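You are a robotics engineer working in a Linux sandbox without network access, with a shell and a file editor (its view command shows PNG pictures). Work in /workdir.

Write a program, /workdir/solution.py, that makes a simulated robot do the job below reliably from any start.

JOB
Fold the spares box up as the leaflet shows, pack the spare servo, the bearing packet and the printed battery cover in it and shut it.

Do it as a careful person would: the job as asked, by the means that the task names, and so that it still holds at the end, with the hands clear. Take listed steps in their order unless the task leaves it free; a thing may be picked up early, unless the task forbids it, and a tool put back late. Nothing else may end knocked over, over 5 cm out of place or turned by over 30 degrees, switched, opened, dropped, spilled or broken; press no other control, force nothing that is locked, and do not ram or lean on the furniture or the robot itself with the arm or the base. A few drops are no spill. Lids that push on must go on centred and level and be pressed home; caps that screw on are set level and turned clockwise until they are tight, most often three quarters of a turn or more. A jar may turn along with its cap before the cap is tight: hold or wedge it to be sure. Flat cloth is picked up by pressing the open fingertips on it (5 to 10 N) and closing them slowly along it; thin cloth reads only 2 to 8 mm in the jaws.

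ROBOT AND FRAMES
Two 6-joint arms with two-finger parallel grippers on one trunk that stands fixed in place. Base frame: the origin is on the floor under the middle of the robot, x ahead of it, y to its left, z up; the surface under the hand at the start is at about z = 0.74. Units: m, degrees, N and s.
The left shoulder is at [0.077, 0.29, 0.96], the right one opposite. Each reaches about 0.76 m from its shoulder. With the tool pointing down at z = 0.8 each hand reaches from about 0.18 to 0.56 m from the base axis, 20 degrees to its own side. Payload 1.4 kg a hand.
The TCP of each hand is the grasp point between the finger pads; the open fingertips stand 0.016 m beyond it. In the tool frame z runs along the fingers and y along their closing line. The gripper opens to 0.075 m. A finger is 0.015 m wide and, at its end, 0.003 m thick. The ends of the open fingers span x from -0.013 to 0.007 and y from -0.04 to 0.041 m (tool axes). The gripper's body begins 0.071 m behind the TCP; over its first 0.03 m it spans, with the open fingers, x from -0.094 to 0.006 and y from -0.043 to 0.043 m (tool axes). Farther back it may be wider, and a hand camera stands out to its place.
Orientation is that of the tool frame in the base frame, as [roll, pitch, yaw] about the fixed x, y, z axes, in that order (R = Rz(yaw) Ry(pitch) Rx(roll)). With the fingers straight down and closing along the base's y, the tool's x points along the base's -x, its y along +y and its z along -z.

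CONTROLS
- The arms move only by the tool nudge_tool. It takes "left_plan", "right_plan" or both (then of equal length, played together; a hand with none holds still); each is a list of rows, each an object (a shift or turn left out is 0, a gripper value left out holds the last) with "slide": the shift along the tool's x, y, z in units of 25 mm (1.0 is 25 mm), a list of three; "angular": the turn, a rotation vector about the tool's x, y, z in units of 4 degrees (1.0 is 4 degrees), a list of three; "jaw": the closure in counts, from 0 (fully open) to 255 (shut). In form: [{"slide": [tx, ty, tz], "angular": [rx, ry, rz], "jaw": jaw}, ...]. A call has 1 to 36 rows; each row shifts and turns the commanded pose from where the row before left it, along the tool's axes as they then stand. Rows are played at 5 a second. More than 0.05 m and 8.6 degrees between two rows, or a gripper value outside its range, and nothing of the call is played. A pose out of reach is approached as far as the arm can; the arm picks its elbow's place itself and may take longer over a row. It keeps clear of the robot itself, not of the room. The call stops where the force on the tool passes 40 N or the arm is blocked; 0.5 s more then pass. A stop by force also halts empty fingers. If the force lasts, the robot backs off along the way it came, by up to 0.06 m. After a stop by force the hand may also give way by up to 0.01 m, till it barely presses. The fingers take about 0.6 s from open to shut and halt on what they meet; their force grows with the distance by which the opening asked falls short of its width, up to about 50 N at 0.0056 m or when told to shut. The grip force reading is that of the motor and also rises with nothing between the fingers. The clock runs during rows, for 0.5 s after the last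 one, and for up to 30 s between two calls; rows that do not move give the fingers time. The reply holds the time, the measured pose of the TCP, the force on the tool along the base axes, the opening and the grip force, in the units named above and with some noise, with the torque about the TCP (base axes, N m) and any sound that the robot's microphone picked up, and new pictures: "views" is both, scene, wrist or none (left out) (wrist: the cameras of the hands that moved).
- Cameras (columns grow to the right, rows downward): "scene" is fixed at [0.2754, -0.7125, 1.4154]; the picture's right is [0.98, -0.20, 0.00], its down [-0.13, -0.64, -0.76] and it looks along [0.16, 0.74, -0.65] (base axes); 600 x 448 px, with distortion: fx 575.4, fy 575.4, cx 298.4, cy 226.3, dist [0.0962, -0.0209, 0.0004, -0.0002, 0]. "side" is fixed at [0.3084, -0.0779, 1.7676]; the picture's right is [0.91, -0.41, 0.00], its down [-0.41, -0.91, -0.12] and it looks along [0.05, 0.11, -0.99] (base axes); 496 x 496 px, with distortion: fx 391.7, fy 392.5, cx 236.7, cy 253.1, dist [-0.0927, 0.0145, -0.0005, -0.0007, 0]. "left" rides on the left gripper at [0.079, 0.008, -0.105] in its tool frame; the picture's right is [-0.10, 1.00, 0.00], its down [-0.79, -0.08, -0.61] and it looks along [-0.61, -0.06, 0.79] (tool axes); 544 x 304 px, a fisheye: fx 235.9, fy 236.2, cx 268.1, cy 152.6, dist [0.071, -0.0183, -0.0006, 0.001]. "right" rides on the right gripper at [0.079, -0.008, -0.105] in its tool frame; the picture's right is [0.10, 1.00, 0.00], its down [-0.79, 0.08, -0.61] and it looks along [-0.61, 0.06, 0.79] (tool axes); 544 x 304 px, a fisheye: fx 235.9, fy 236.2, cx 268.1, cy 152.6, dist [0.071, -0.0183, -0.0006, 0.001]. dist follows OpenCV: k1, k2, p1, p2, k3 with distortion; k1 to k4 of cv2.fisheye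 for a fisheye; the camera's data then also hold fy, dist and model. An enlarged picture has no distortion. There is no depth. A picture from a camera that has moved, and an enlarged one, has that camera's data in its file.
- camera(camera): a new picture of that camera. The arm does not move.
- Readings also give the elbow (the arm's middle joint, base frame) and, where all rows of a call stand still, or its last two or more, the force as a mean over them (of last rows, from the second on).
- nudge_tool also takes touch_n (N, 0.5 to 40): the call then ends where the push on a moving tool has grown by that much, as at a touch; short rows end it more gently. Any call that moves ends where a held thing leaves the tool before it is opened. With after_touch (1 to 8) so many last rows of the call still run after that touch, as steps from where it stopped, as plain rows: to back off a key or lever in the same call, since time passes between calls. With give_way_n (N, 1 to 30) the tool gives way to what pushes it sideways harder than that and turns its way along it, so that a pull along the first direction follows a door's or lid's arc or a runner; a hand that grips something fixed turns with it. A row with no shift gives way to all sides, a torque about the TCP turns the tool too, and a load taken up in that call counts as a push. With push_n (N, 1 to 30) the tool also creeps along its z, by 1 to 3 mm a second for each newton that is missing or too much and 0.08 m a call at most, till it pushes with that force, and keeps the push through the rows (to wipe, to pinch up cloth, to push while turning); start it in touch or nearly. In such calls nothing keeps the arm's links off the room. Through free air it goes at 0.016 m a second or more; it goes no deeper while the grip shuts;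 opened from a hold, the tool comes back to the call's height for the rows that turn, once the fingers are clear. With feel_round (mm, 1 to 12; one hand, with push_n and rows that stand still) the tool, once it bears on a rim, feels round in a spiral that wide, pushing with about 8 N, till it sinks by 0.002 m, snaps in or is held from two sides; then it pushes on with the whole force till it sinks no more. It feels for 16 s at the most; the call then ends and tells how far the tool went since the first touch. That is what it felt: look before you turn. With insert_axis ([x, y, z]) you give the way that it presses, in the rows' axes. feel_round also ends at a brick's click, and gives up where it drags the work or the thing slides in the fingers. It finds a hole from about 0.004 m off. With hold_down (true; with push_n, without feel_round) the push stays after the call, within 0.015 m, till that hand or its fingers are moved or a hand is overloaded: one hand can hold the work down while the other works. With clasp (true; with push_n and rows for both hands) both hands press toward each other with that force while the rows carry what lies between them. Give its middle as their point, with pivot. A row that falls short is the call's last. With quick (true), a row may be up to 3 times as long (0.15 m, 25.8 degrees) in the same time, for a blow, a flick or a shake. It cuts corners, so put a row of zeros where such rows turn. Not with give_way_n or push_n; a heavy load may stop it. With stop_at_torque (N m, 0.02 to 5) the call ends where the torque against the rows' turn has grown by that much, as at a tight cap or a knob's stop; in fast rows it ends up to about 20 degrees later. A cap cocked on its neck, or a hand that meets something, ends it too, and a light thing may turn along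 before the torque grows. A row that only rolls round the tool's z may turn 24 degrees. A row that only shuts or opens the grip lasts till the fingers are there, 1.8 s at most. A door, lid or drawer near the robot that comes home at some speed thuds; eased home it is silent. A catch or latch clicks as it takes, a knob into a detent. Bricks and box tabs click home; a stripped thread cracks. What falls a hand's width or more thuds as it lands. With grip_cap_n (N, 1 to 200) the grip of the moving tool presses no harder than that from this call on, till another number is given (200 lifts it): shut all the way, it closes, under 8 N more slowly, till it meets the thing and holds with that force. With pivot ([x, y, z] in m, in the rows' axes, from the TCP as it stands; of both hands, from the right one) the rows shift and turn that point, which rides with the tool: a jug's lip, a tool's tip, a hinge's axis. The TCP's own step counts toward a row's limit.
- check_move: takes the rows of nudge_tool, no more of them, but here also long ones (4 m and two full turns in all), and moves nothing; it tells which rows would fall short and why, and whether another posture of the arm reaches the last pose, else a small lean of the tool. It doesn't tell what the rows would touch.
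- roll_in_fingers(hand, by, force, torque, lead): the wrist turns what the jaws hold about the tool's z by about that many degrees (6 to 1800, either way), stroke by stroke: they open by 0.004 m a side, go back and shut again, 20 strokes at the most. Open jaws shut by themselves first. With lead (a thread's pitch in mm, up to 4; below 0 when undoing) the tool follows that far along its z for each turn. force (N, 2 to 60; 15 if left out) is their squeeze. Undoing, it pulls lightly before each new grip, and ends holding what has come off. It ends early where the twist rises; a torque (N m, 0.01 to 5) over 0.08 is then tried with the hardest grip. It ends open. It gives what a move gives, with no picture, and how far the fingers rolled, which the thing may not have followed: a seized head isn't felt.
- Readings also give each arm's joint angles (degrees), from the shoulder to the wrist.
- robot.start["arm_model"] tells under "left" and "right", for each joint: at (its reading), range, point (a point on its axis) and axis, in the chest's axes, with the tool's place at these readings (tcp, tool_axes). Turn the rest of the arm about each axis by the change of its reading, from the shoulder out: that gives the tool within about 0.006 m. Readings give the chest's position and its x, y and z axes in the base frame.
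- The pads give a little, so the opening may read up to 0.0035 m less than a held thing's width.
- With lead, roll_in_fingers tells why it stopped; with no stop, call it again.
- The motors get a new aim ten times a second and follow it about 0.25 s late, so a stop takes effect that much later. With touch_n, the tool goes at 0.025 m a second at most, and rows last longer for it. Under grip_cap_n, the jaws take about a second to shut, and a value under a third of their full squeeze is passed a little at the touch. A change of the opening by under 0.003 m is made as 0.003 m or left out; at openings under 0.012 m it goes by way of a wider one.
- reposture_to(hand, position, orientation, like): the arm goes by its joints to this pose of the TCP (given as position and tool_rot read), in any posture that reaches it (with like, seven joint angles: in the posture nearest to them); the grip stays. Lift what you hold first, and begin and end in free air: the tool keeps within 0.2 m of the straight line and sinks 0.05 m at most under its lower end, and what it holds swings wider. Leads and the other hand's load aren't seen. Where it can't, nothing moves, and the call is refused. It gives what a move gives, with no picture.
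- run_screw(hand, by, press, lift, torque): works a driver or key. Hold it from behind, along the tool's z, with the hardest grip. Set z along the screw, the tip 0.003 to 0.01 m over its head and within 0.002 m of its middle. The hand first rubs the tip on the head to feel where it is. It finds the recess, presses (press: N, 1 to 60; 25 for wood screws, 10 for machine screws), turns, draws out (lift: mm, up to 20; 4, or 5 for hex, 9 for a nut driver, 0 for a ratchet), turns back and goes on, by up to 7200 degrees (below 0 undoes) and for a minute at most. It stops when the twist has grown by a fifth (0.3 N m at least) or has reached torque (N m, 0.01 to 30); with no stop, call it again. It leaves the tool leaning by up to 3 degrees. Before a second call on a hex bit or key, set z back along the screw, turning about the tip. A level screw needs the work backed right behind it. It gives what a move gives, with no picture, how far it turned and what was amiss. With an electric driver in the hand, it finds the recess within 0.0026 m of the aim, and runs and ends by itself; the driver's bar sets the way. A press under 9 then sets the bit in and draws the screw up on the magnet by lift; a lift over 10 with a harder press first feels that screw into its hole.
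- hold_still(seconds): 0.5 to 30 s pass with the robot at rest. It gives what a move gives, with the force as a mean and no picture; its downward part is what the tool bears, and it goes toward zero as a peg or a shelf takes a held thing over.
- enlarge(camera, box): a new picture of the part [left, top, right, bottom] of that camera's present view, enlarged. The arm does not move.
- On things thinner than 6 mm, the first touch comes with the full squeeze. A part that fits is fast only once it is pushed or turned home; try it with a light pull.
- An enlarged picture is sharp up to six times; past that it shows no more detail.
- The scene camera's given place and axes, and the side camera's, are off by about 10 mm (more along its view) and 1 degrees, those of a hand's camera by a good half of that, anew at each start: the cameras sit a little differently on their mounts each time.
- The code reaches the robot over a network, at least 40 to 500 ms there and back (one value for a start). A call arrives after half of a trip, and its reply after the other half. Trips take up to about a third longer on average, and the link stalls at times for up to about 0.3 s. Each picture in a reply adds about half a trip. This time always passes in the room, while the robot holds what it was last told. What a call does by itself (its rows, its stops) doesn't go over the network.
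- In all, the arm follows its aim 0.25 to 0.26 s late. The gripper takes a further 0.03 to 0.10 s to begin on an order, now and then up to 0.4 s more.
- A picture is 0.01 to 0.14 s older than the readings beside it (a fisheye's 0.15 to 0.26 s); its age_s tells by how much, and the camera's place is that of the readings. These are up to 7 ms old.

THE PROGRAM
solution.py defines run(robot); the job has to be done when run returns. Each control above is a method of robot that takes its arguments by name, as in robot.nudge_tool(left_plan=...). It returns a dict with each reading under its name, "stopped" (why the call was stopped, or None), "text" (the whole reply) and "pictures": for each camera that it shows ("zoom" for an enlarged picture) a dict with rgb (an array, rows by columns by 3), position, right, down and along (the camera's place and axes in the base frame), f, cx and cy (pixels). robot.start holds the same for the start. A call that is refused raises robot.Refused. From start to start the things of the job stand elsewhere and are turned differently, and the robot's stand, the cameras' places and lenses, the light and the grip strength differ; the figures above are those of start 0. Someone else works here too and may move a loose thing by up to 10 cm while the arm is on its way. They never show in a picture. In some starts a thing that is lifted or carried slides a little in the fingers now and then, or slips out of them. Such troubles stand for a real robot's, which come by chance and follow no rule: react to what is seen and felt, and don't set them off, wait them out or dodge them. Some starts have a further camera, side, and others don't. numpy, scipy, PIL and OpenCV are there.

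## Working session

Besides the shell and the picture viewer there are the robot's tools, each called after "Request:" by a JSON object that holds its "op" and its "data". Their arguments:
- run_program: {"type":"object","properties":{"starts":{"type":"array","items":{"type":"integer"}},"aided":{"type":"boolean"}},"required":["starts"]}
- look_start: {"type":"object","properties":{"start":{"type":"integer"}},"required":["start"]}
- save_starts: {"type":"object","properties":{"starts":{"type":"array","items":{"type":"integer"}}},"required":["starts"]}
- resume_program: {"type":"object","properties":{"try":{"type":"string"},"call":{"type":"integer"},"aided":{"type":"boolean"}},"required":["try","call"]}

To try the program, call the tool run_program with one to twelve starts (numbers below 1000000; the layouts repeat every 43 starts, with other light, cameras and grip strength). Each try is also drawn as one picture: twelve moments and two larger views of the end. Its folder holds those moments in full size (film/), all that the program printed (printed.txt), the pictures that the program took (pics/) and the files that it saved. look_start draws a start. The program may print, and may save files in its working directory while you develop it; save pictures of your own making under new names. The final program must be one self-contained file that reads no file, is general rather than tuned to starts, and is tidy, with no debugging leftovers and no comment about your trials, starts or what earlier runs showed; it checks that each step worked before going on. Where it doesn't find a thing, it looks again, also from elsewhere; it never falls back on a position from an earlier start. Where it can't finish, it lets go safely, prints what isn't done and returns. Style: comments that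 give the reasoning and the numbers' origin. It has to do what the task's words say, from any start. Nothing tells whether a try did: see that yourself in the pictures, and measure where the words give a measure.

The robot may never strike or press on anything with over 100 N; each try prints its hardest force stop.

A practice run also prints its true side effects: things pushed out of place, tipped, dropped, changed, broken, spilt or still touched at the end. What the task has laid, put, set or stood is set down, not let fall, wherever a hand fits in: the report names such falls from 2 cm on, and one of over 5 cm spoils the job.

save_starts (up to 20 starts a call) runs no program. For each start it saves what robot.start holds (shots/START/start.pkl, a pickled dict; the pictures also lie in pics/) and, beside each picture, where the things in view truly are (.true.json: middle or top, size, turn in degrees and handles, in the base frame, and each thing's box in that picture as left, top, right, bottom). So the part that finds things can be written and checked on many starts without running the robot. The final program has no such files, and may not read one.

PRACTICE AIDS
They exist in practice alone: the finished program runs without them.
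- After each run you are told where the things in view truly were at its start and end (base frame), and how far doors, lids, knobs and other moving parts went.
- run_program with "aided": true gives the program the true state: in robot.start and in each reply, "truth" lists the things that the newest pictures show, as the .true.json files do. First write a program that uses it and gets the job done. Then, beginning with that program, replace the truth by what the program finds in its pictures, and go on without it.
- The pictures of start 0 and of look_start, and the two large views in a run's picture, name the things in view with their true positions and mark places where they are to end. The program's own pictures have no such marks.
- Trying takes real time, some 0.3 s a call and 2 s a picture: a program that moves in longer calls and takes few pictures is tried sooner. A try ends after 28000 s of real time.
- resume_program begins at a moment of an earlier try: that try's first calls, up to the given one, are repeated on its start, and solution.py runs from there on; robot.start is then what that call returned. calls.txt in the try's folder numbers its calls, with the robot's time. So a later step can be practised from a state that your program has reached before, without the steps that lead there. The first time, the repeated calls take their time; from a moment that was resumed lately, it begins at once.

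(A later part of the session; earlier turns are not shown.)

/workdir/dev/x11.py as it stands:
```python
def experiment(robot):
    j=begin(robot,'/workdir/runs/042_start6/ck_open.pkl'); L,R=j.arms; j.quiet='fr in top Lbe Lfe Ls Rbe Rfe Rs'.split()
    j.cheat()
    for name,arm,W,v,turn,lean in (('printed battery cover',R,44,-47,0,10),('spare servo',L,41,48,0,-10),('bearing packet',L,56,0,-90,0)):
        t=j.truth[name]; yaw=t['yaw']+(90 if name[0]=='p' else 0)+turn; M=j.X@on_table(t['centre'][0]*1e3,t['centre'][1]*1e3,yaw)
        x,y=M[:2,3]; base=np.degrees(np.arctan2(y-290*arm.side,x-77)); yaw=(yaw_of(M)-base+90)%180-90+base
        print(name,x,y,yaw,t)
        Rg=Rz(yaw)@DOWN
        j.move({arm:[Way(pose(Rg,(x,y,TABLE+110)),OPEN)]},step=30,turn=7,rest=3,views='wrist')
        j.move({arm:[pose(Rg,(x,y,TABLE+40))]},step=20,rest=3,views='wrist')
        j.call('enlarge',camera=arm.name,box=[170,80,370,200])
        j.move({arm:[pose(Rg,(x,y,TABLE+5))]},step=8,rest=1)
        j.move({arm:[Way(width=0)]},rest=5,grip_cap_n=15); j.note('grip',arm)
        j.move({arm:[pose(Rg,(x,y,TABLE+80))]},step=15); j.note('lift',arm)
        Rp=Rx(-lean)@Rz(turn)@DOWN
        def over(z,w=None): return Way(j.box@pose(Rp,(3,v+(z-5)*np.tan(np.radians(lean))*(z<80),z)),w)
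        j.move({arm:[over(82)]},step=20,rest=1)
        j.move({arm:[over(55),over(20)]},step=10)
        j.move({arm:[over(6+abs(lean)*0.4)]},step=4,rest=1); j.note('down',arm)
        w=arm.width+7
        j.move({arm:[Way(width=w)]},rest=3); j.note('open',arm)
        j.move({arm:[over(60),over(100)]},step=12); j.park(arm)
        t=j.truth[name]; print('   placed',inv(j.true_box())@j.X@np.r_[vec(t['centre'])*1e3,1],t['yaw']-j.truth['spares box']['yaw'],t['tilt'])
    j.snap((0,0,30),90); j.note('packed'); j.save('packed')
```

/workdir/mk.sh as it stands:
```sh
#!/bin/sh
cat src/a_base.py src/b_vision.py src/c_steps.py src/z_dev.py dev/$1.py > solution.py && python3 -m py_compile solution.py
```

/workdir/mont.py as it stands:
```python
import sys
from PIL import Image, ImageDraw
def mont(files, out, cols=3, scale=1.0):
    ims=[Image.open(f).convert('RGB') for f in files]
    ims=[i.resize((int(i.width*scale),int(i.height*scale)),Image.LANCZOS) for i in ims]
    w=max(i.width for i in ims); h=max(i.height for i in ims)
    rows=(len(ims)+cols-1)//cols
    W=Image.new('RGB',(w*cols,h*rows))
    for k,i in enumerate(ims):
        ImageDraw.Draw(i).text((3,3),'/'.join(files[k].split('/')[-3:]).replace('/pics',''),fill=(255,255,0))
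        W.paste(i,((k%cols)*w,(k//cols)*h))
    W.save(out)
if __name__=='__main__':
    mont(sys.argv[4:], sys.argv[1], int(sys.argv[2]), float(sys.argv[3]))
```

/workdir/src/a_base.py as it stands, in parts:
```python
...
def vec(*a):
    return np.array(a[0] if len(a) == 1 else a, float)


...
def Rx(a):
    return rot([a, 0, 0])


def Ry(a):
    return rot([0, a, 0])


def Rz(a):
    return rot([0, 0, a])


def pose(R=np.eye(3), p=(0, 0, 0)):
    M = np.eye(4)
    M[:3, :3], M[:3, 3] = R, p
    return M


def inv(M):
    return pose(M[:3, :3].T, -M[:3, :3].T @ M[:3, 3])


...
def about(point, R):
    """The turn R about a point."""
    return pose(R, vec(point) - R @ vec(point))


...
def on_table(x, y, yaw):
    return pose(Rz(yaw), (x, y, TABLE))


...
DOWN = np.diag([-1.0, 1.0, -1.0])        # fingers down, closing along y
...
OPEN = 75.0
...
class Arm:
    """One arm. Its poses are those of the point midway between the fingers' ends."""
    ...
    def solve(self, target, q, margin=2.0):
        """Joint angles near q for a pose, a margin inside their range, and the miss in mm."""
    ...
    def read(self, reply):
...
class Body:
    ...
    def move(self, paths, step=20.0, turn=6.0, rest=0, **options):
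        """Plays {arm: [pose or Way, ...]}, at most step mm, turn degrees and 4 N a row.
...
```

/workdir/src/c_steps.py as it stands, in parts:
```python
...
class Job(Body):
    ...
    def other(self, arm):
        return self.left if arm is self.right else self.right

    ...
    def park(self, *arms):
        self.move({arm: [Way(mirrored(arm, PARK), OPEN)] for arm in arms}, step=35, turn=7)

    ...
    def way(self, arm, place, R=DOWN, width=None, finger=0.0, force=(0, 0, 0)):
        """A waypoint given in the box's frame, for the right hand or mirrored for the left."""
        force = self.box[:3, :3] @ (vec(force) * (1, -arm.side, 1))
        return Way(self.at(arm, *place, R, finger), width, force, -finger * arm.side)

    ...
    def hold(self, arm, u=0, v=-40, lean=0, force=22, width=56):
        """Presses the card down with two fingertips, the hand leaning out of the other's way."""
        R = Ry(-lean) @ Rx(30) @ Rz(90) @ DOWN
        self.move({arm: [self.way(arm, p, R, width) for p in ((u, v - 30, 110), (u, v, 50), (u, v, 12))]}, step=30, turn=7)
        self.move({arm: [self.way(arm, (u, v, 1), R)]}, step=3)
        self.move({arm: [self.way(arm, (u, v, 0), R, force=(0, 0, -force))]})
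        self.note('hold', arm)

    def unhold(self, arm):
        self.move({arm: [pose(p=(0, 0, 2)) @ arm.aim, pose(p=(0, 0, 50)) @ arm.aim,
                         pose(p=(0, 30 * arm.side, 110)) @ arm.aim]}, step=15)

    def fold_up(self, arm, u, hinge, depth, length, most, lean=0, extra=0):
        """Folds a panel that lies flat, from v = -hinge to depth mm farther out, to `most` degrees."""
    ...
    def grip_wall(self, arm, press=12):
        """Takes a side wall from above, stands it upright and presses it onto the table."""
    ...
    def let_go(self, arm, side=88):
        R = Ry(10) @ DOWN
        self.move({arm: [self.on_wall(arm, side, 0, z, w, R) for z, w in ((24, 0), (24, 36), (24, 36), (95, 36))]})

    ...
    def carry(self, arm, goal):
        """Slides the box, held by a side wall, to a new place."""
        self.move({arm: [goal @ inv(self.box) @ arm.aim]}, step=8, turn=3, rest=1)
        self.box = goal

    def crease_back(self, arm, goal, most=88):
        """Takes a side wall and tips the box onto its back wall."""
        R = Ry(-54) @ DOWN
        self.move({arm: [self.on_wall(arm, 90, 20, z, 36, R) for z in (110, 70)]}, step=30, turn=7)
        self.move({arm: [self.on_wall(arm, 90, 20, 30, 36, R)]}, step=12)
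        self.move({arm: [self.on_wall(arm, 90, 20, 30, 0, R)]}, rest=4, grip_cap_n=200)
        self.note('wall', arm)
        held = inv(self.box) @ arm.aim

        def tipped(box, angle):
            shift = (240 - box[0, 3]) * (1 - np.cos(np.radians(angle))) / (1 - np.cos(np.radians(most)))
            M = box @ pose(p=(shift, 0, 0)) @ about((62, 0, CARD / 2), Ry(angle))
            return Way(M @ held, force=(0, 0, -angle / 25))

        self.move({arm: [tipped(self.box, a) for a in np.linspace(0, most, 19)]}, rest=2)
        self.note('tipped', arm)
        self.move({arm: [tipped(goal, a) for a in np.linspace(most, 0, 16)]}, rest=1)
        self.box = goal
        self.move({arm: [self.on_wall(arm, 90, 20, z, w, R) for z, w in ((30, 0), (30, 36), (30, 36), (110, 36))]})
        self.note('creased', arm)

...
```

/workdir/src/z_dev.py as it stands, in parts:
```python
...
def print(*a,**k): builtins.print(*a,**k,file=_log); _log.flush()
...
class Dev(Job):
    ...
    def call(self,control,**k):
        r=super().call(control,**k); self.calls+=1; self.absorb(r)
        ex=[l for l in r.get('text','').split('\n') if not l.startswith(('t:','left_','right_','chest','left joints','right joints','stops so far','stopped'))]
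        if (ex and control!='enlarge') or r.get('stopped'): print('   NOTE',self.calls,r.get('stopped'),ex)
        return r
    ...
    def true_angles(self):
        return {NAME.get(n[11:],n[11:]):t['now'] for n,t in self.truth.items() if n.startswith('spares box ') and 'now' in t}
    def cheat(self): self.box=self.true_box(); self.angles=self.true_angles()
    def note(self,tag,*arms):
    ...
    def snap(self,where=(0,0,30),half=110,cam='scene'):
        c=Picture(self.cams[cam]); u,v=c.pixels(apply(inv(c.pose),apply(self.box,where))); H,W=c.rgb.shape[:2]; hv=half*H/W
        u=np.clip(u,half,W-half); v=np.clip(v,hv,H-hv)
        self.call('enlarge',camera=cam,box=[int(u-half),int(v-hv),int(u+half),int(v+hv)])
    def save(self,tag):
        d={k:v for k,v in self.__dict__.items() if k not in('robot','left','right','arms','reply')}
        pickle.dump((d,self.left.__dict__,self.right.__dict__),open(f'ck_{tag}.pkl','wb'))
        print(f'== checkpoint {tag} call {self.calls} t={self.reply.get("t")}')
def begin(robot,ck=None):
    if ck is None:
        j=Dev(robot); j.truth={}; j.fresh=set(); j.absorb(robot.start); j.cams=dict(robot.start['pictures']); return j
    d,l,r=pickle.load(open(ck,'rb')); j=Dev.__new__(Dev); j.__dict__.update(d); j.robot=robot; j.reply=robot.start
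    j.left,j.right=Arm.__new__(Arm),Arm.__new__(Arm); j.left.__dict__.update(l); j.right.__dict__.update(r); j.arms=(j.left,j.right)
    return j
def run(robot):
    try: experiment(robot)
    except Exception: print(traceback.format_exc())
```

View /tmp/a.png

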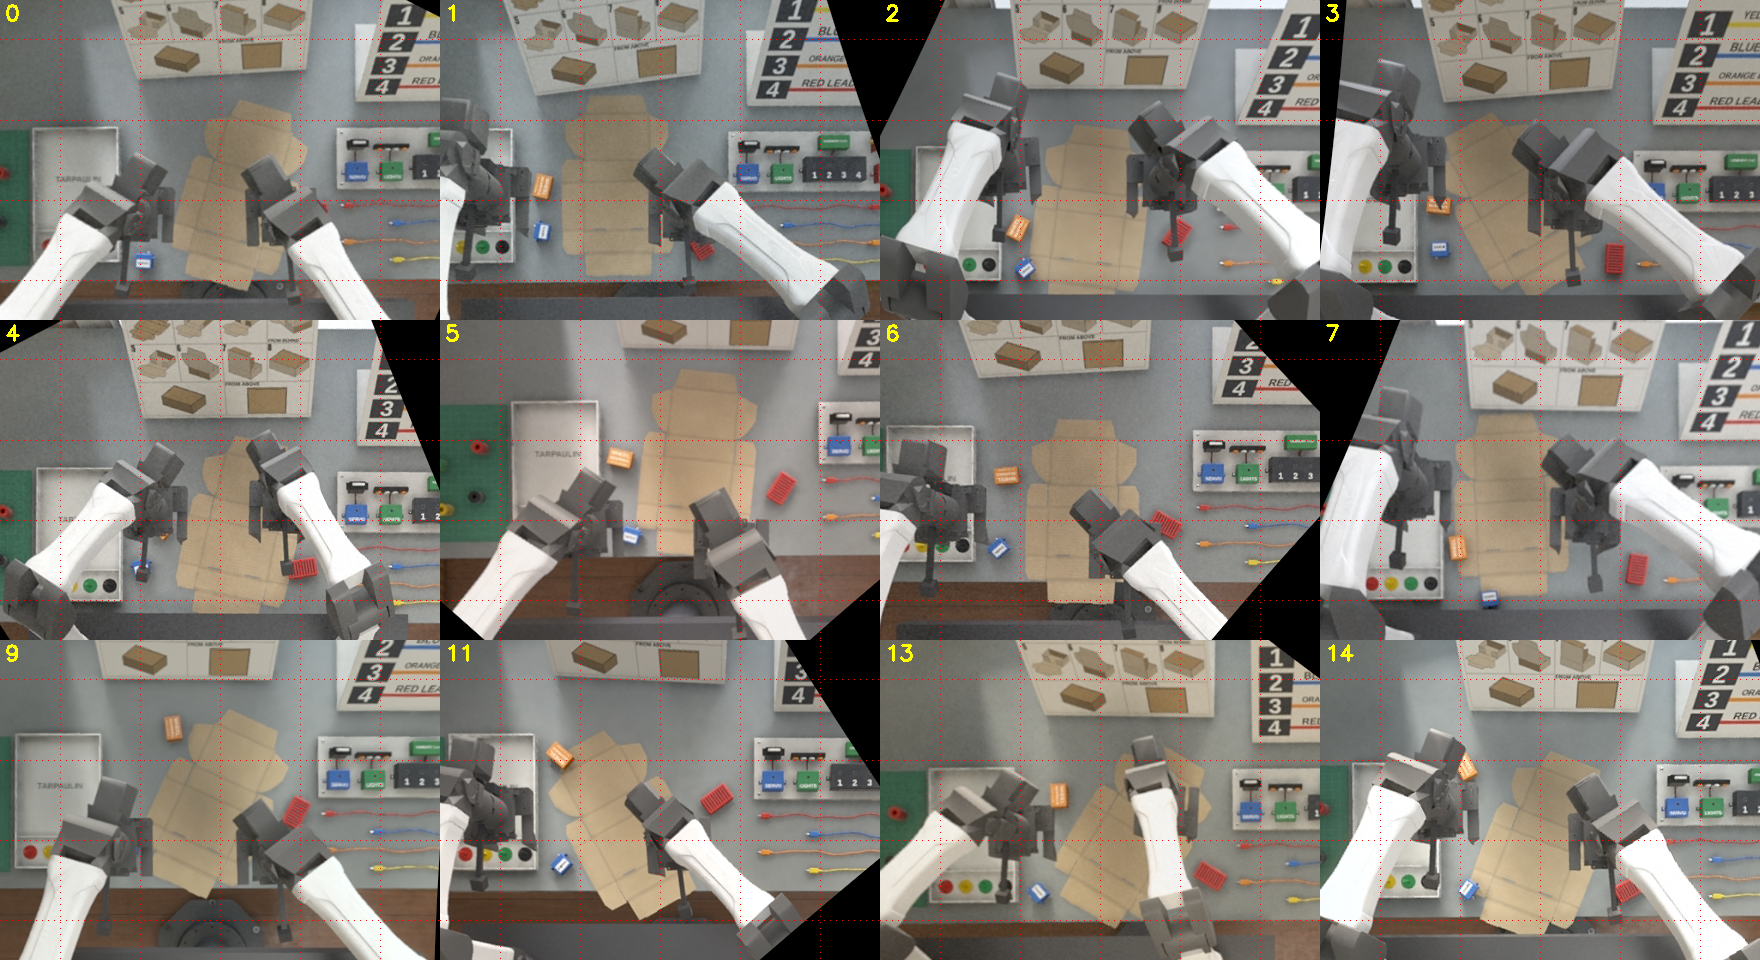

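```bash
cd /workdir && cat > dev/k4.py <<'E'
import pickle,sys
exec(open('src/a_base.py').read())
st=pickle.load(open('shots/6/start.pkl','rb')); A=Arm('right',st); print(A.range.T)
np.set_printoptions(precision=0,suppress=True,linewidth=200)
for X,Y in ((305,0),(305,-55),(320,0)):
 for t in (45,55):
  for a in (-30,-15,0,10):
    q=vec(40,20,90,70,20,40); out=[]
    for phi in (0,45,90,130,170):
        M=on_table(X,Y,0)@pose(Rz(a)@Rx(t)@DOWN,(232.5+35*np.cos(np.radians(phi)),-55,3+35*np.sin(np.radians(phi))))
        q,e=A.solve(M,q,7); q,e=A.solve(M,q,7); out.append(f'{q}{e:.0f}' if phi in(0,90) else f'{e:.0f}')
    print(X,Y,t,a,*out)
E
python3 dev/k4.py
```

```text
[[-148.  -88.    2.  -88.    2. -118.]
 [ 173.  118.  175.   88.  178.  118.]]
305 0 45 -30 [13. 62. 78.  6. 59. 53.]0 0 [14. 51. 91.  3. 59. 54.]0 0 0
305 0 45 -15 [12. 72. 55. 28. 51. 36.]0 0 [13. 59. 73. 23. 51. 37.]0 0 0
305 0 45 0 [12. 84. 30. 51. 47. 19.]12 3 [13. 73. 43. 51. 46. 17.]0 0 0
305 0 45 10 [12. 94.  9. 62. 46. 12.]23 19 [13. 90.  9. 76. 45.  6.]11 32 6
305 0 55 -30 [ 11.  63.  85. -12.  52.  57.]0 0 [ 12.  52.  99. -15.  53.  58.]0 0 0
305 0 55 -15 [10. 72. 63. 14. 42. 39.]0 0 [11. 59. 81.  8. 42. 40.]0 0 0
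305 0 55 0 [10. 97.  9. 57. 37. 19.]25 0 [10. 73. 49. 43. 36. 18.]0 0 0
305 0 55 10 [10. 86. 30. 53. 36.  9.]30 24 [11. 93.  9. 74. 35.  4.]11 21 5
305 -55 45 -30 [ 7. 61. 80.  8. 55. 46.]0 0 [ 7. 50. 93.  6. 56. 47.]0 0 0
305 -55 45 -15 [ 6. 71. 57. 32. 49. 28.]0 0 [ 6. 58. 75. 27. 49. 29.]0 0 0
305 -55 45 0 [ 6. 94.  9. 67. 46. 12.]11 2 [ 7. 90.  9. 79. 45.  6.]7 16 20
305 -55 45 10 [ 7. 82. 32. 59. 46.  3.]25 20 [ 7. 90.  9. 81. 45. -3.]10 0 0
305 -55 55 -30 [ 5. 62. 87. -8. 48. 50.]0 0 [  5.  51. 100. -11.  48.  51.]0 0 0
305 -55 55 -15 [ 4. 71. 63. 21. 39. 31.]0 0 [ 4. 59. 80. 16. 39. 31.]0 0 0
305 -55 55 0 [ 4. 97.  9. 67. 35.  9.]10 1 [ 4. 74. 47. 53. 35.  8.]0 0 0
305 -55 55 10 [ 5. 96.  9. 74. 36. -2.]35 28 [ 5. 93.  9. 81. 35. -6.]13 0 0
320 0 45 -30 [13. 65. 71.  9. 59. 52.]0 0 [13. 54. 86.  6. 59. 53.]0 0 0
320 0 45 -15 [11. 77. 44. 34. 51. 35.]0 0 [12. 63. 66. 26. 51. 36.]0 0 0
320 0 45 0 [11. 94.  9. 58. 47. 21.]17 12 [12. 91.  9. 70. 46. 17.]1 101 100
320 0 45 10 [12. 94.  9. 59. 46. 14.]29 36 [13. 90.  9. 75. 45.  6.]22 23 11
320 0 55 -30 [11. 66. 80. -8. 52. 56.]0 0 [ 12.  55.  94. -12.  52.  57.]0 0 0
320 0 55 -15 [10. 76. 55. 19. 42. 39.]0 0 [10. 62. 74. 12. 42. 39.]0 0 0
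320 0 55 0 [ 9. 97.  9. 57. 37. 19.]18 6 [10. 80. 35. 50. 36. 17.]0 0 0
320 0 55 10 [10. 97.  9. 55. 37. 16.]28 35 [11. 93.  9. 73. 35.  5.]21 26 0
```

```bash
cd /workdir && python3 - <<'E'
s=open('src/c_steps.py').read()
new='''    def crease_flap(self, arm, holder, most=174):
        """The holder, on a side wall, tips the box; the other hand gets under the flap and folds it."""
        R = Rz(-25) @ Rx(50) @ DOWN

        def behind(angle, push=0.0):
            c, s = np.cos(np.radians(angle)), np.sin(np.radians(angle))
            radius = np.interp(angle, (37, 90, 130), (33, 27, 34))
            off = np.interp(angle, (45, 90, 117, 170), (22, 14.5, 7, 3))
            return self.way(arm, (232.5 + radius * c + off * s, -54, radius * s - off * c), R, 0,
                            force=(-push * s, 0.4 * push * (angle < 100), push * c))

        upright = holder.aim
        tipped = self.box @ about((-62, 0, 0), Ry(-8)) @ inv(self.box) @ upright
        self.move({holder: [tipped]}, turn=3)
        self.move({arm: [self.way(arm, p, R, 0) for p in ((250, -110, 110), (262, -95, 12))]}, step=25, turn=7)
        self.move({arm: [self.way(arm, (272, -54, 5), R)]}, step=8, rest=1)
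        self.note('under', arm)
        self.snap((200, 0, 20), 90)
        self.move({holder: [upright]}, turn=3)
        self.let_go(holder, 90)
        self.hold(holder, 160, -20, lean=5, width=30)
        self.note('on finger', arm)
        for first, last in ((45, 90), (100, 130), (140, most)):
            self.move({arm: [behind(a, 5 + 4 * (a > 160)) for a in np.linspace(first, last, 5)]}, step=6, rest=2)
            self.note(f'flap {last}', arm)
        self.move({arm: [behind(a) for a in np.linspace(most - 20, 80, 5)]
                   + [self.way(arm, (255, -110, 110), R)]}, step=14)
        self.note('flap', arm)

    def crease_back('''
s=s.replace("    def crease_back(",new,1)
open('src/c_steps.py','w').write(s)
E
cat > dev/x14.py <<'E'
def experiment(robot):
    j=begin(robot,'/workdir/runs/038_start6/ck_front.pkl'); L,R=j.arms; j.quiet='fr in top Lbe Lfe Ls Rbe Rfe Rs'.split()
    j.cheat(); j.grip_wall(L,press=0); j.carry(L,on_table(305,0,0)); j.note('carried',L)
    j.crease_flap(R,L); j.park(R); j.snap((150,0,30),100); j.save('flap')
    if j.true_angles()['flap']<70: return
    for arm in (R,L):
        o=j.other(arm)
        if arm is L: j.cheat(); j.hold(o,170,lean=5)
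        j.cheat(); j.fold_up(arm,182,82.4,47.1,106,176,lean=12,extra=3); j.park(arm); j.unhold(o); j.park(o)
    j.snap((100,0,30),140); j.note('wings'); j.save('wings')
E
sed -i 's/        if arm is L: j.cheat(); j.hold(o,170,lean=5)/        if arm is R: j.unhold(o)\n        j.cheat(); j.hold(o,170,lean=5)/' dev/x14.py; ./mk.sh x14
```

```text
(no output)
```

Request:
{"op": "resume_program", "data": {"try": "038_start6", "call": 161, "aided": true}}

```text
start 6: the program ran to its end; ended at 468 s after 20 calls; force stops 0; side effects: spares box lid is still touched; picture: runs/048_start6/film.png
truly, at the start (base frame, m): spares box middle [0.373, 0.037, 0.741], turned -91.0 degrees; spare servo middle [0.334, 0.242, 0.75], turned -49.0 degrees; spares box inside top [0.374, 0.037, 0.742], turned -91.0 degrees; bearing packet middle [0.511, 0.222, 0.749], turned 95.0 degrees; printed battery cover middle [0.392, -0.167, 0.749], turned 151.0 degrees; spares box right front ear middle [0.281, -0.074, 0.741], turned to -0.0 degrees (shut 90.0, open 0.0); spares box left side middle [0.375, 0.15, 0.741], turned to -0.0 degrees (shut 90.0, open 0.0); spares box left front ear middle [0.286, 0.152, 0.741], turned to -0.0 degrees (shut 90.0, open 0.0); spares box right side middle [0.37, -0.076, 0.741], turned to -0.0 degrees (shut 90.0, open 0.0); spares box front wall middle [0.284, 0.039, 0.741], turned to -0.0 degrees (shut 90.0, open 0.0); spares box wall top middle [0.254, 0.04, 0.741], turned to -0.0 degrees (shut 90.0, open 0.0); spares box inner wall middle [0.225, 0.04, 0.741], turned to -0.0 degrees (shut 90.0, open 0.0); spares box left back ear middle [0.464, 0.148, 0.741], turned to 0.0 degrees (shut 90.0, open 0.0); white tray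 middle [0.465, 0.405, 0.758], turned -90.0 degrees; spares box right back ear middle [0.459, -0.077, 0.741], turned to 0.0 degrees (shut 90.0, open 0.0); orange plug middle [0.345, -0.262, 0.746], turned -90.0 degrees
truly, at the end (base frame, m): spares box middle [0.314, 0.008, 0.741], turned -86.0 degrees; spare servo middle [0.334, 0.242, 0.75], turned -49.0 degrees; spares box inside top [0.316, 0.008, 0.742], turned -86.0 degrees; bearing packet middle [0.511, 0.222, 0.749], turned 95.0 degrees; printed battery cover middle [0.456, -0.169, 0.749], turned 150.0 degrees; spares box lid middle [0.489, 0.019, 0.741], turned to 0.1 degrees (shut 90.0, open 0.0); spares box back wall middle [0.403, 0.014, 0.741], turned to -0.1 degrees (shut 90.0, open 0.0); spares box left lid wing middle [0.485, 0.122, 0.741], turned to 0.7 degrees (shut 90.0, open 0.0); spares box lid flap middle [0.57, 0.025, 0.741], turned to 0.3 degrees (shut 90.0, open 0.0); spares box left back ear middle [0.37, 0.068, 0.767], turned to 91.0 degrees (shut 90.0, open 0.0); spares box right lid wing middle [0.499, -0.083, 0.741], turned to 0.5 degrees (shut 90.0, open 0.0); spares box right back ear middle [0.377, -0.046, 0.768], turned to 91.0 degrees (shut 90.0, open 0.0); orange plug middle [0.345, -0.262, 0.746], turned -90.0 degrees; spares box left side middle [0.309, 0.093, 0.768], turned to 91.4 degrees (shut 90.0, open 0.0); spares box right side middle [0.32, -0.078, 0.768], turned to 89.2 degrees (shut 90.0, open 0.0); yellow plug middle [0.3, -0.382, 0.746], turned -90.0 degrees
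truly, parts that move: spares box right front ear turns from 90 (shut) to 0 (open) degrees: -0 at the start, -0 to -0 on the way, -0 at the end; spares box left side turns from 90 (shut) to 0 (open) degrees: -0 at the start, -0 to 91.4 on the way, 91.4 at the end; spares box left front ear turns from 90 (shut) to 0 (open) degrees: -0 at the start, -0 to 89.6 on the way, 89.6 at the end; spares box right side turns from 90 (shut) to 0 (open) degrees: -0 at the start, -0 to 89.3 on the way, 89.2 at the end; spares box front wall turns from 90 (shut) to 0 (open) degrees: -0 at the start, -0 to 89.5 on the way, 89.5 at the end; spares box wall top turns from 90 (shut) to 0 (open) degrees: -0 at the start, -0 to 89.9 on the way, 89.8 at the end; spares box inner wall turns from 90 (shut) to 0 (open) degrees: -0 at the start, -0 to -0 on the way, -0 at the end; spares box left back ear turns from 90 (shut) to 0 (open) degrees: 0 at the start, 0 to 91 on the way, 91 at the end
```

```bash
cd /workdir && ./lg; d=$(ls -d runs/* | tail -1); python3 mont.py /tmp/a.png 3 0.8 $d/pics/*.png
```

```text
# runs/048_start6
165 wall Lw=1 Rw?=1 | dbox[ 1 0 0.3] | L[-1.4 84.5 23.3] lag[ 1 1 1 0 0 0] w1 g52 F[-2 2 0]
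166 carried Lw=1 Rw?=1 | dbox[ 2.5 -0.6 0.3] | L[-2 84.1 24.1] lag[ 0 2 0 0 0 0] w1 g52 F[ 2 -2 0]
169 under bk=-2 Lw?=1 Rw=1 | dbox[-1.5 0.4 0.3] z8 t7 | R[272.5 -54.4 5.3] lag[ 1 -2 0 0 1 0] w0 g0 F[-4 -1 1]
175 hold Lw=1 | dbox[-4.4 4.5 3.3] | L[158 9.3 -1.6] lag[ 7 -3 2 -1 -2 -1] w30 g0 F[ 1 0 26]
175 on finger Lw=1 | dbox[-4.4 4.5 3.3] | R[272.5 -72.2 5 ] lag[ 0 -2 0 0 1 0] w0 g0 F[-2 0 1]
176 flap 90 Lw=1 | dbox[-4.4 4.5 3.3] | R[208.9 -54.2 16 ] lag[ 40 -16 11 -2 -8 -3] w0 g0 F[ 2 0 -1]
177 flap 130 Lw=1 | dbox[-4.4 4.5 3.3] | R[180.3 -67.8 4.4] lag[36 -1 25 1 -8 -2] w0 g0 F[ 1 1 -1]
178 flap 174 Lw=1 | dbox[-4.4 4.5 3.3] | R[178.5 -67.9 -1.2] lag[21 -1 8 -1 -5 -1] w0 g0 F[-2 -3 14]
179 flap Lw=1 | dbox[-4.4 4.5 3.3] | R[ 250 -129.2 105.9] lag[ 2 0 4 0 -1 0] w0 g0 F[0 0 -1]
== checkpoint flap call 181 t=None
```

```bash
cd /workdir && python3 - <<'E'
s=open('src/c_steps.py').read()
a=s.index("    def crease_flap("); b=s.index("    def crease_back(")
new='''    def crease_flap(self, arm, holder, most=174):
        """The holder, on a side wall, tips the box; the other hand gets under the flap and folds it."""

        def spatula(place, tilt=65, width=OPEN, force=(0, 0, 0)):
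            return self.way(arm, place, Rz(-25) @ Rx(tilt) @ DOWN, width, -width / 2, force)

        def behind(angle, push=0.0, narrow=False):
            c, s = np.cos(np.radians(angle)), np.sin(np.radians(angle))
            radius = np.interp(angle, (20, 90, 130), (36, 28, 34))
            off = np.interp(angle, (20, 45, 90, 125, 170), (11, 17, 14.5, 7, 3))
            wide = 0 if narrow else np.interp(angle, (50, 110), (1, 0))
            return spatula((232.5 + radius * c + off * s, -50, radius * s - off * c), 50 + 15 * wide, OPEN * wide,
                           (-push * s, 0.3 * push * (angle < 100), push * c))

        upright = holder.aim
        tipped = self.box @ about((-62, 0, 0), Ry(-7)) @ inv(self.box) @ upright
        self.move({holder: [tipped]}, turn=3)
        self.move({arm: [spatula(p) for p in ((230, -130, 90), (252, -100, 12))]}, step=25, turn=7)
        self.move({arm: [spatula((272, -50, 5))]}, step=8, rest=1)
        self.note('under', arm)
        self.move({holder: [upright]}, turn=3)
        self.snap((200, 0, 20), 90)
        self.let_go(holder, 90)
        self.note('let go', arm)
        self.hold(holder, 160, -30, lean=5, width=30)
        self.note('on finger', arm)
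        for first, last in ((25, 50), (60, 90), (100, 130), (140, most)):
            self.move({arm: [behind(a, 5 + 4 * (a > 160)) for a in np.linspace(first, last, 4)]}, step=6, rest=2)
            self.note(f'flap {last}', arm)
        self.move({arm: [behind(a, 0, True) for a in np.linspace(most - 20, 80, 5)]
                   + [spatula((240, -110, 110), 50, 0)]}, step=14)
        self.note('flap', arm)

'''
open('src/c_steps.py','w').write(s[:a]+new+s[b:])
E
./mk.sh x14
```

```text
(no output)
```

Request:
{"op": "resume_program", "data": {"try": "038_start6", "call": 161, "aided": true}}

```text
start 6: the program ran to its end; ended at 562 s after 59 calls; force stops 0; side effects: none; picture: runs/049_start6/film.png
truly, at the start (base frame, m): spares box middle [0.373, 0.037, 0.741], turned -91.0 degrees; spare servo middle [0.334, 0.242, 0.75], turned -49.0 degrees; spares box inside top [0.374, 0.037, 0.742], turned -91.0 degrees; bearing packet middle [0.511, 0.222, 0.749], turned 95.0 degrees; printed battery cover middle [0.392, -0.167, 0.749], turned 151.0 degrees; spares box right front ear middle [0.281, -0.074, 0.741], turned to -0.0 degrees (shut 90.0, open 0.0); spares box left side middle [0.375, 0.15, 0.741], turned to -0.0 degrees (shut 90.0, open 0.0); spares box left front ear middle [0.286, 0.152, 0.741], turned to -0.0 degrees (shut 90.0, open 0.0); spares box right side middle [0.37, -0.076, 0.741], turned to -0.0 degrees (shut 90.0, open 0.0); spares box front wall middle [0.284, 0.039, 0.741], turned to -0.0 degrees (shut 90.0, open 0.0); spares box wall top middle [0.254, 0.04, 0.741], turned to -0.0 degrees (shut 90.0, open 0.0); spares box inner wall middle [0.225, 0.04, 0.741], turned to -0.0 degrees (shut 90.0,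 open 0.0); spares box left back ear middle [0.464, 0.148, 0.741], turned to 0.0 degrees (shut 90.0, open 0.0); white tray middle [0.465, 0.405, 0.758], turned -90.0 degrees; spares box right back ear middle [0.459, -0.077, 0.741], turned to 0.0 degrees (shut 90.0, open 0.0); orange plug middle [0.345, -0.262, 0.746], turned -90.0 degrees
truly, at the end (base frame, m): spares box middle [0.32, 0.004, 0.741], turned -89.0 degrees; spare servo middle [0.334, 0.242, 0.75], turned -49.0 degrees; spares box inside top [0.321, 0.004, 0.742], turned -89.0 degrees; bearing packet middle [0.511, 0.222, 0.749], turned 95.0 degrees; printed battery cover middle [0.456, -0.169, 0.749], turned 150.0 degrees; orange plug middle [0.345, -0.262, 0.746], turned -90.0 degrees; yellow plug middle [0.3, -0.382, 0.746], turned -90.0 degrees; red plug middle [0.435, -0.262, 0.746], turned -90.0 degrees; blue plug middle [0.39, -0.382, 0.746], turned -90.0 degrees; spares box right side middle [0.321, -0.082, 0.768], turned to 89.2 degrees (shut 90.0, open 0.0); spares box left side middle [0.318, 0.09, 0.768], turned to 91.2 degrees (shut 90.0, open 0.0); spares box left front ear middle [0.259, 0.059, 0.767], turned to 89.6 degrees (shut 90.0, open 0.0); white tray middle [0.465, 0.405, 0.758], turned -90.0 degrees; spares box right back ear middle [0.38, -0.052, 0.768], turned to 91.0 degrees (shut 90.0, open 0.0); spares box left back ear middle [0.378, 0.062, 0.767], turned to 90.9 degrees (shut 90.0, open 0.0); spares box wall top middle [0.26, 0.003, 0.795], turned to 89.8 degrees (shut 90.0, open 0.0)
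truly, parts that move: spares box right front ear turns from 90 (shut) to 0 (open) degrees: -0 at the start, -0 to -0 on the way, -0 at the end; spares box left side turns from 90 (shut) to 0 (open) degrees: -0 at the start, -0 to 91.4 on the way, 91.2 at the end; spares box left front ear turns from 90 (shut) to 0 (open) degrees: -0 at the start, -0 to 89.6 on the way, 89.6 at the end; spares box right side turns from 90 (shut) to 0 (open) degrees: -0 at the start, -0 to 89.3 on the way, 89.2 at the end; spares box front wall turns from 90 (shut) to 0 (open) degrees: -0 at the start, -0 to 89.5 on the way, 89.5 at the end; spares box wall top turns from 90 (shut) to 0 (open) degrees: -0 at the start, -0 to 89.9 on the way, 89.8 at the end; spares box inner wall turns from 90 (shut) to 0 (open) degrees: -0 at the start, -0 to -0 on the way, -0 at the end; spares box left back ear turns from 90 (shut) to 0 (open) degrees: 0 at the start, 0 to 91 on the way, 90.9 at the end
```

```bash
cd /workdir && ./lg; d=$(ls -d runs/* | tail -1); python3 mont.py /tmp/a.png 3 0.8 $d/pics/*.png
```

```text
# runs/049_start6
165 wall Lw=1 Rw?=1 | dbox[3 1 0.3] z1 t0 | L[-2.3 84.3 23 ] lag[0 0 1 0 0 0] w1 g52 F[ 1 0 -1]
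166 carried Lw=1 Rw?=1 | dbox[3.5 1.4 0.3] | L[-3.8 83.3 22.5] lag[ 1 0 1 0 0 0] w1 g52 F[ 2 -2 -1]
169 under bk=-2 Lw?=1 Rw=1 | dbox[-1.5 1.4 0.3] z8 t7 | R[277.7 -37.3 38.2] lag[ 2 -1 1 0 0 0] w74 g0 F[-3 -1 1]
172 let go bk=2 Lw=1 lid=2 | dbox[1.5 0.4 0.1] z1 t1 | R[274.9 -34.8 38.2] lag[ 2 -2 1 0 0 0] w74 g0 F[-2 -1 2]
175 hold Lw=1 lid=1 fl=31 | dbox[1.5 0.4 0.3] | L[150.7 31.5 -1.3] lag[ 8 -3 1 -1 -2 -1] w30 g0 F[ 1 1 25]
175 on finger Lw=1 lid=1 fl=31 | dbox[1.5 0.4 0.3] | R[276.1 -36.3 36.6] lag[ 1 -1 2 0 0 1] w75 g1 F[-3 -1 0]
176 flap 50 Lw=1 fl=67 | dbox[1.5 0.4 0.3] | R[266.2 -34.4 47.1] lag[ 5 -3 1 -1 -1 0] w75 g0 F[ 4 -2 -2]
177 flap 90 Lw=1 fl=143 | dbox[1.5 0.4 0.3] | R[220.9 -33.5 34 ] lag[ 27 -12 4 -2 -5 -3] w29 g0 F[ 5 1 -2]
178 flap 130 Lw=1 fl=165 | dbox[1.5 0.4 0.3] | R[175.9 -50.4 7.7] lag[38 -1 23 1 -8 -2] w0 g32 F[ 1 0 -1]
179 flap 174 Lw=1 fl=90 | dbox[1.5 0.4 0.3] | R[173.8 -51.4 -1.3] lag[23 0 8 0 -5 -1] w0 g32 F[-3 -2 12]
180 flap Lw=1 fl=70 | dbox[1.5 0.4 0.3] | R[ 235.5 -113.2 107.3] lag[ 2 1 3 0 -1 0] w0 g31 F[ 4 1 -1]
== checkpoint flap call 182 t=None
186 hold Lw=1 fl=70 | dbox[0 0 0] | L[162.1 42.6 -1.2] lag[ 8 -3 1 -1 -2 -1] w56 g0 F[ 2 0 25]
191 r 20 Lw=1 fl=70 | dbox[0 0 0] | R[174.6 -53.7 48.7] lag[ 8 -35 -5 -6 0 -2] w75 g0 F[ 1 0 -1]
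192 back Lw=1 fl=70 | dbox[0 0 0] | R[180.2 -96.1 53.5] lag[ 2 -1 -1 0 0 0] w75 g0 F[2 1 0]
196 r 19 Lw=1 fl=70 Rw=1 | dbox[0 0 0] | R[174.7 -55.9 49.3] lag[ 8 -33 -6 -6 0 -2] w75 g0 F[-1 1 0]
197 back Lw=1 fl=70 Rw=1 | dbox[0 0 0] | R[179.6 -96.9 55.9] lag[ 2 -1 -3 0 0 0] w75 g0 F[-2 -2 0]
201 r 7 Lw=1 fl=70 Rw=31 | dbox[0 0 0] | R[180 -83.4 40.4] lag[ 2 -6 3 -1 0 0] w75 g0 F[ 3 -4 -1]
202 most Lw=1 fl=70 Rw=172 | dbox[0 0 0] | R[177 -36.8 7.3] lag[ 5 1 -2 0 -1 0] w21 g0 F[-2 -3 8]
203 folded Lw=1 fl=70 | dbox[0 0 0] | R[178 -95.3 92.4] lag[ 4 1 3 0 -1 0] w75 g0 F[-4 -1 -2]
209 hold Lw=1 fl=70 | dbox[0 0 0] | R[159.6 -41.8 -2.3] lag[10 2 2 0 -2 1] w57 g0 F[ 3 1 26]
214 r 7 Lw=26 fl=70 | dbox[0 0 0] | L[180.7 85.8 36.8] lag[ 1 3 7 1 0 0] w75 g0 F[ 2 5 -1]
215 most Lw=172 fl=70 | dbox[0 0 0] | L[179.3 33.7 8.7] lag[ 3 2 -4 1 -1 0] w20 g0 F[-4 1 8]
216 folded Lw=93 fl=70 | dbox[0 0 0] | L[182 96.6 92.5] lag[ 0 -2 3 0 0 0] w75 g0 F[-3 1 -2]
220 wings Lw?=93 fl?=70 | dbox[0 0 0]
== checkpoint wings call 220 t=None
```

View /tmp/a.png

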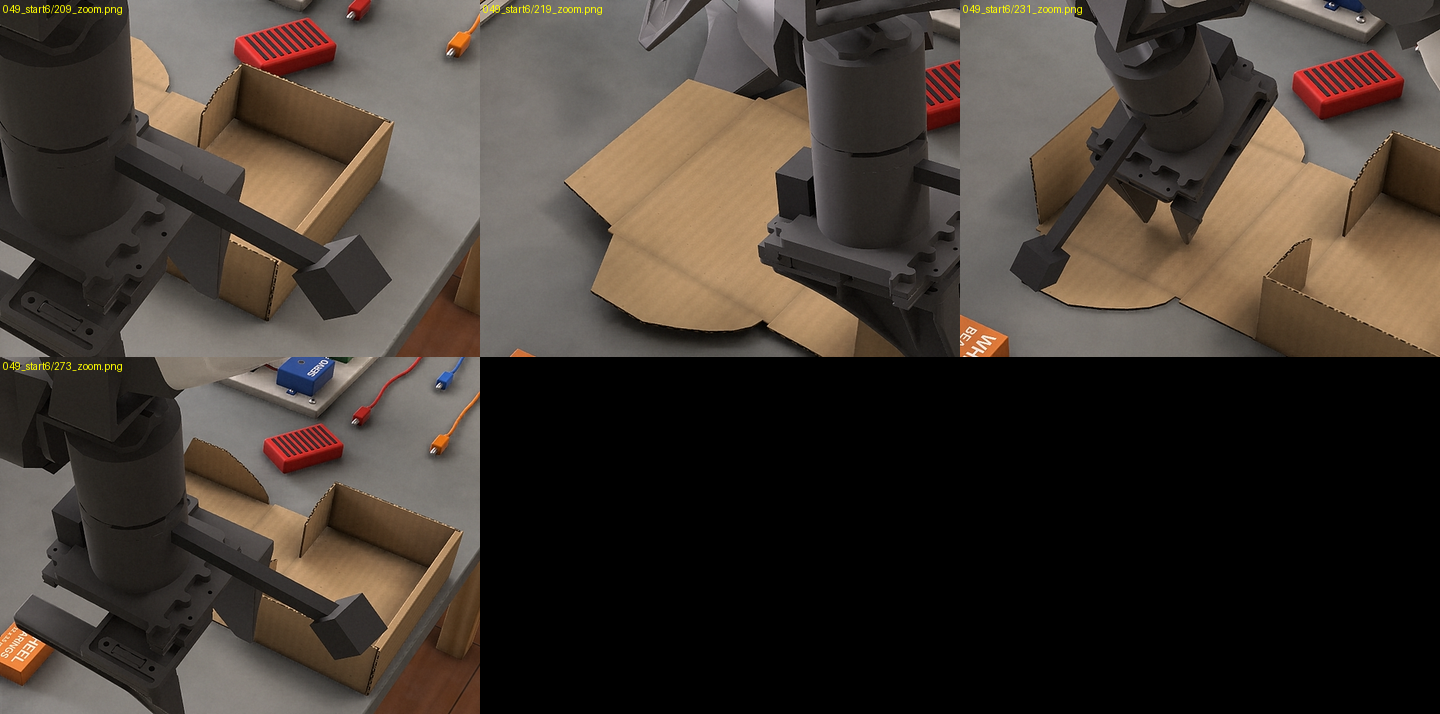

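```bash
cd /workdir && python3 - <<'E'
s=open('src/c_steps.py').read()
s=s.replace("behind(a, 5 + 4 * (a > 160))","behind(a, np.interp(a, (150, most), (2.8, 8)))")
s=s.replace("(36, 28, 34))","(36, 28, 32))")
open('src/c_steps.py','w').write(s)
s=open('src/z_dev.py').read()
p=open('dev/x11.py').read()
body=p[p.index("    for name,arm"):p.index("    j.snap((0,0,30),90)")]
body=body.replace(",views='wrist'","").replace("        j.call('enlarge',camera=arm.name,box=[170,80,370,200])\n","").replace("        print(name,x,y,yaw,t)\n","")
s=s.replace("def run(robot):","def true_pack(j):\n    L,R=j.arms\n"+body+"def run(robot):")
open('src/z_dev.py','w').write(s)
E
cat >> dev/x14.py <<'E'
    j.cheat(); j.grip_wall(L,press=0); j.carry(L,on_table(350,0,0)); j.let_go(L,90); j.note('carried',L)
    j.cheat(); j.crease_back(L,on_table(375,0,0)); j.park(L); j.snap((100,0,30),140); j.note('back'); j.save('open')
    j.cheat(); true_pack(j); j.snap((50,0,30),120); j.note('packed'); j.save('packed')
E
./mk.sh x14
```

```text
(no output)
```

Request:
{"op": "resume_program", "data": {"try": "038_start6", "call": 161, "aided": true}}

```text
start 6: the program ran to its end; ended at 672 s after 107 calls; force stops 0; side effects: none; picture: runs/050_start6/film.png
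truly, at the start (base frame, m): spares box middle [0.373, 0.037, 0.741], turned -91.0 degrees; spare servo middle [0.334, 0.242, 0.75], turned -49.0 degrees; spares box inside top [0.374, 0.037, 0.742], turned -91.0 degrees; bearing packet middle [0.511, 0.222, 0.749], turned 95.0 degrees; printed battery cover middle [0.392, -0.167, 0.749], turned 151.0 degrees; spares box right front ear middle [0.281, -0.074, 0.741], turned to -0.0 degrees (shut 90.0, open 0.0); spares box left side middle [0.375, 0.15, 0.741], turned to -0.0 degrees (shut 90.0, open 0.0); spares box left front ear middle [0.286, 0.152, 0.741], turned to -0.0 degrees (shut 90.0, open 0.0); spares box right side middle [0.37, -0.076, 0.741], turned to -0.0 degrees (shut 90.0, open 0.0); spares box front wall middle [0.284, 0.039, 0.741], turned to -0.0 degrees (shut 90.0, open 0.0); spares box wall top middle [0.254, 0.04, 0.741], turned to -0.0 degrees (shut 90.0, open 0.0); spares box inner wall middle [0.225, 0.04, 0.741], turned to -0.0 degrees (shut 90.0, open 0.0); spares box left back ear middle [0.464, 0.148, 0.741], turned to 0.0 degrees (shut 90.0, open 0.0); white tray middle [0.465, 0.405, 0.758], turned -90.0 degrees; spares box right back ear middle [0.459, -0.077, 0.741], turned to 0.0 degrees (shut 90.0, open 0.0); orange plug middle [0.345, -0.262, 0.746], turned -90.0 degrees
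truly, at the end (base frame, m): spares box middle [0.389, 0.007, 0.741], turned -90.0 degrees; spare servo middle [0.392, 0.054, 0.752], turned 1.0 degrees; spares box inside top [0.39, 0.007, 0.742], turned -90.0 degrees; bearing packet middle [0.39, 0.007, 0.751], turned 0.0 degrees; printed battery cover middle [0.391, -0.038, 0.751], turned 90.0 degrees; orange plug middle [0.345, -0.262, 0.746], turned -90.0 degrees; yellow plug middle [0.3, -0.382, 0.746], turned -90.0 degrees; red plug middle [0.435, -0.262, 0.746], turned -90.0 degrees; blue plug middle [0.39, -0.382, 0.746], turned -90.0 degrees; spares box left side middle [0.388, 0.092, 0.768], turned to 91.3 degrees (shut 90.0, open 0.0); spares box right side middle [0.39, -0.08, 0.768], turned to 89.2 degrees (shut 90.0, open 0.0); spares box left front ear middle [0.329, 0.062, 0.767], turned to 89.6 degrees (shut 90.0, open 0.0); white tray middle [0.465, 0.405, 0.758], turned -90.0 degrees; spares box wall top middle [0.329, 0.006, 0.795], turned to 89.8 degrees (shut 90.0, open 0.0); spares box left back ear middle [0.448, 0.064, 0.767], turned to 89.4 degrees (shut 90.0, open 0.0); spares box right back ear middle [0.449, -0.05, 0.768], turned to 89.6 degrees (shut 90.0, open 0.0)
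truly, parts that move: spares box right front ear turns from 90 (shut) to 0 (open) degrees: -0 at the start, -0 to -0 on the way, -0 at the end; spares box left side turns from 90 (shut) to 0 (open) degrees: -0 at the start, -0 to 91.4 on the way, 91.3 at the end; spares box left front ear turns from 90 (shut) to 0 (open) degrees: -0 at the start, -0 to 89.6 on the way, 89.6 at the end; spares box right side turns from 90 (shut) to 0 (open) degrees: -0 at the start, -0 to 89.3 on the way, 89.2 at the end; spares box front wall turns from 90 (shut) to 0 (open) degrees: -0 at the start, -0 to 89.5 on the way, 89.5 at the end; spares box wall top turns from 90 (shut) to 0 (open) degrees: -0 at the start, -0 to 89.9 on the way, 89.8 at the end; spares box inner wall turns from 90 (shut) to 0 (open) degrees: -0 at the start, -0 to -0 on the way, -0 at the end; spares box left back ear turns from 90 (shut) to 0 (open) degrees: 0 at the start, 0 to 91 on the way, 89.4 at the end
```

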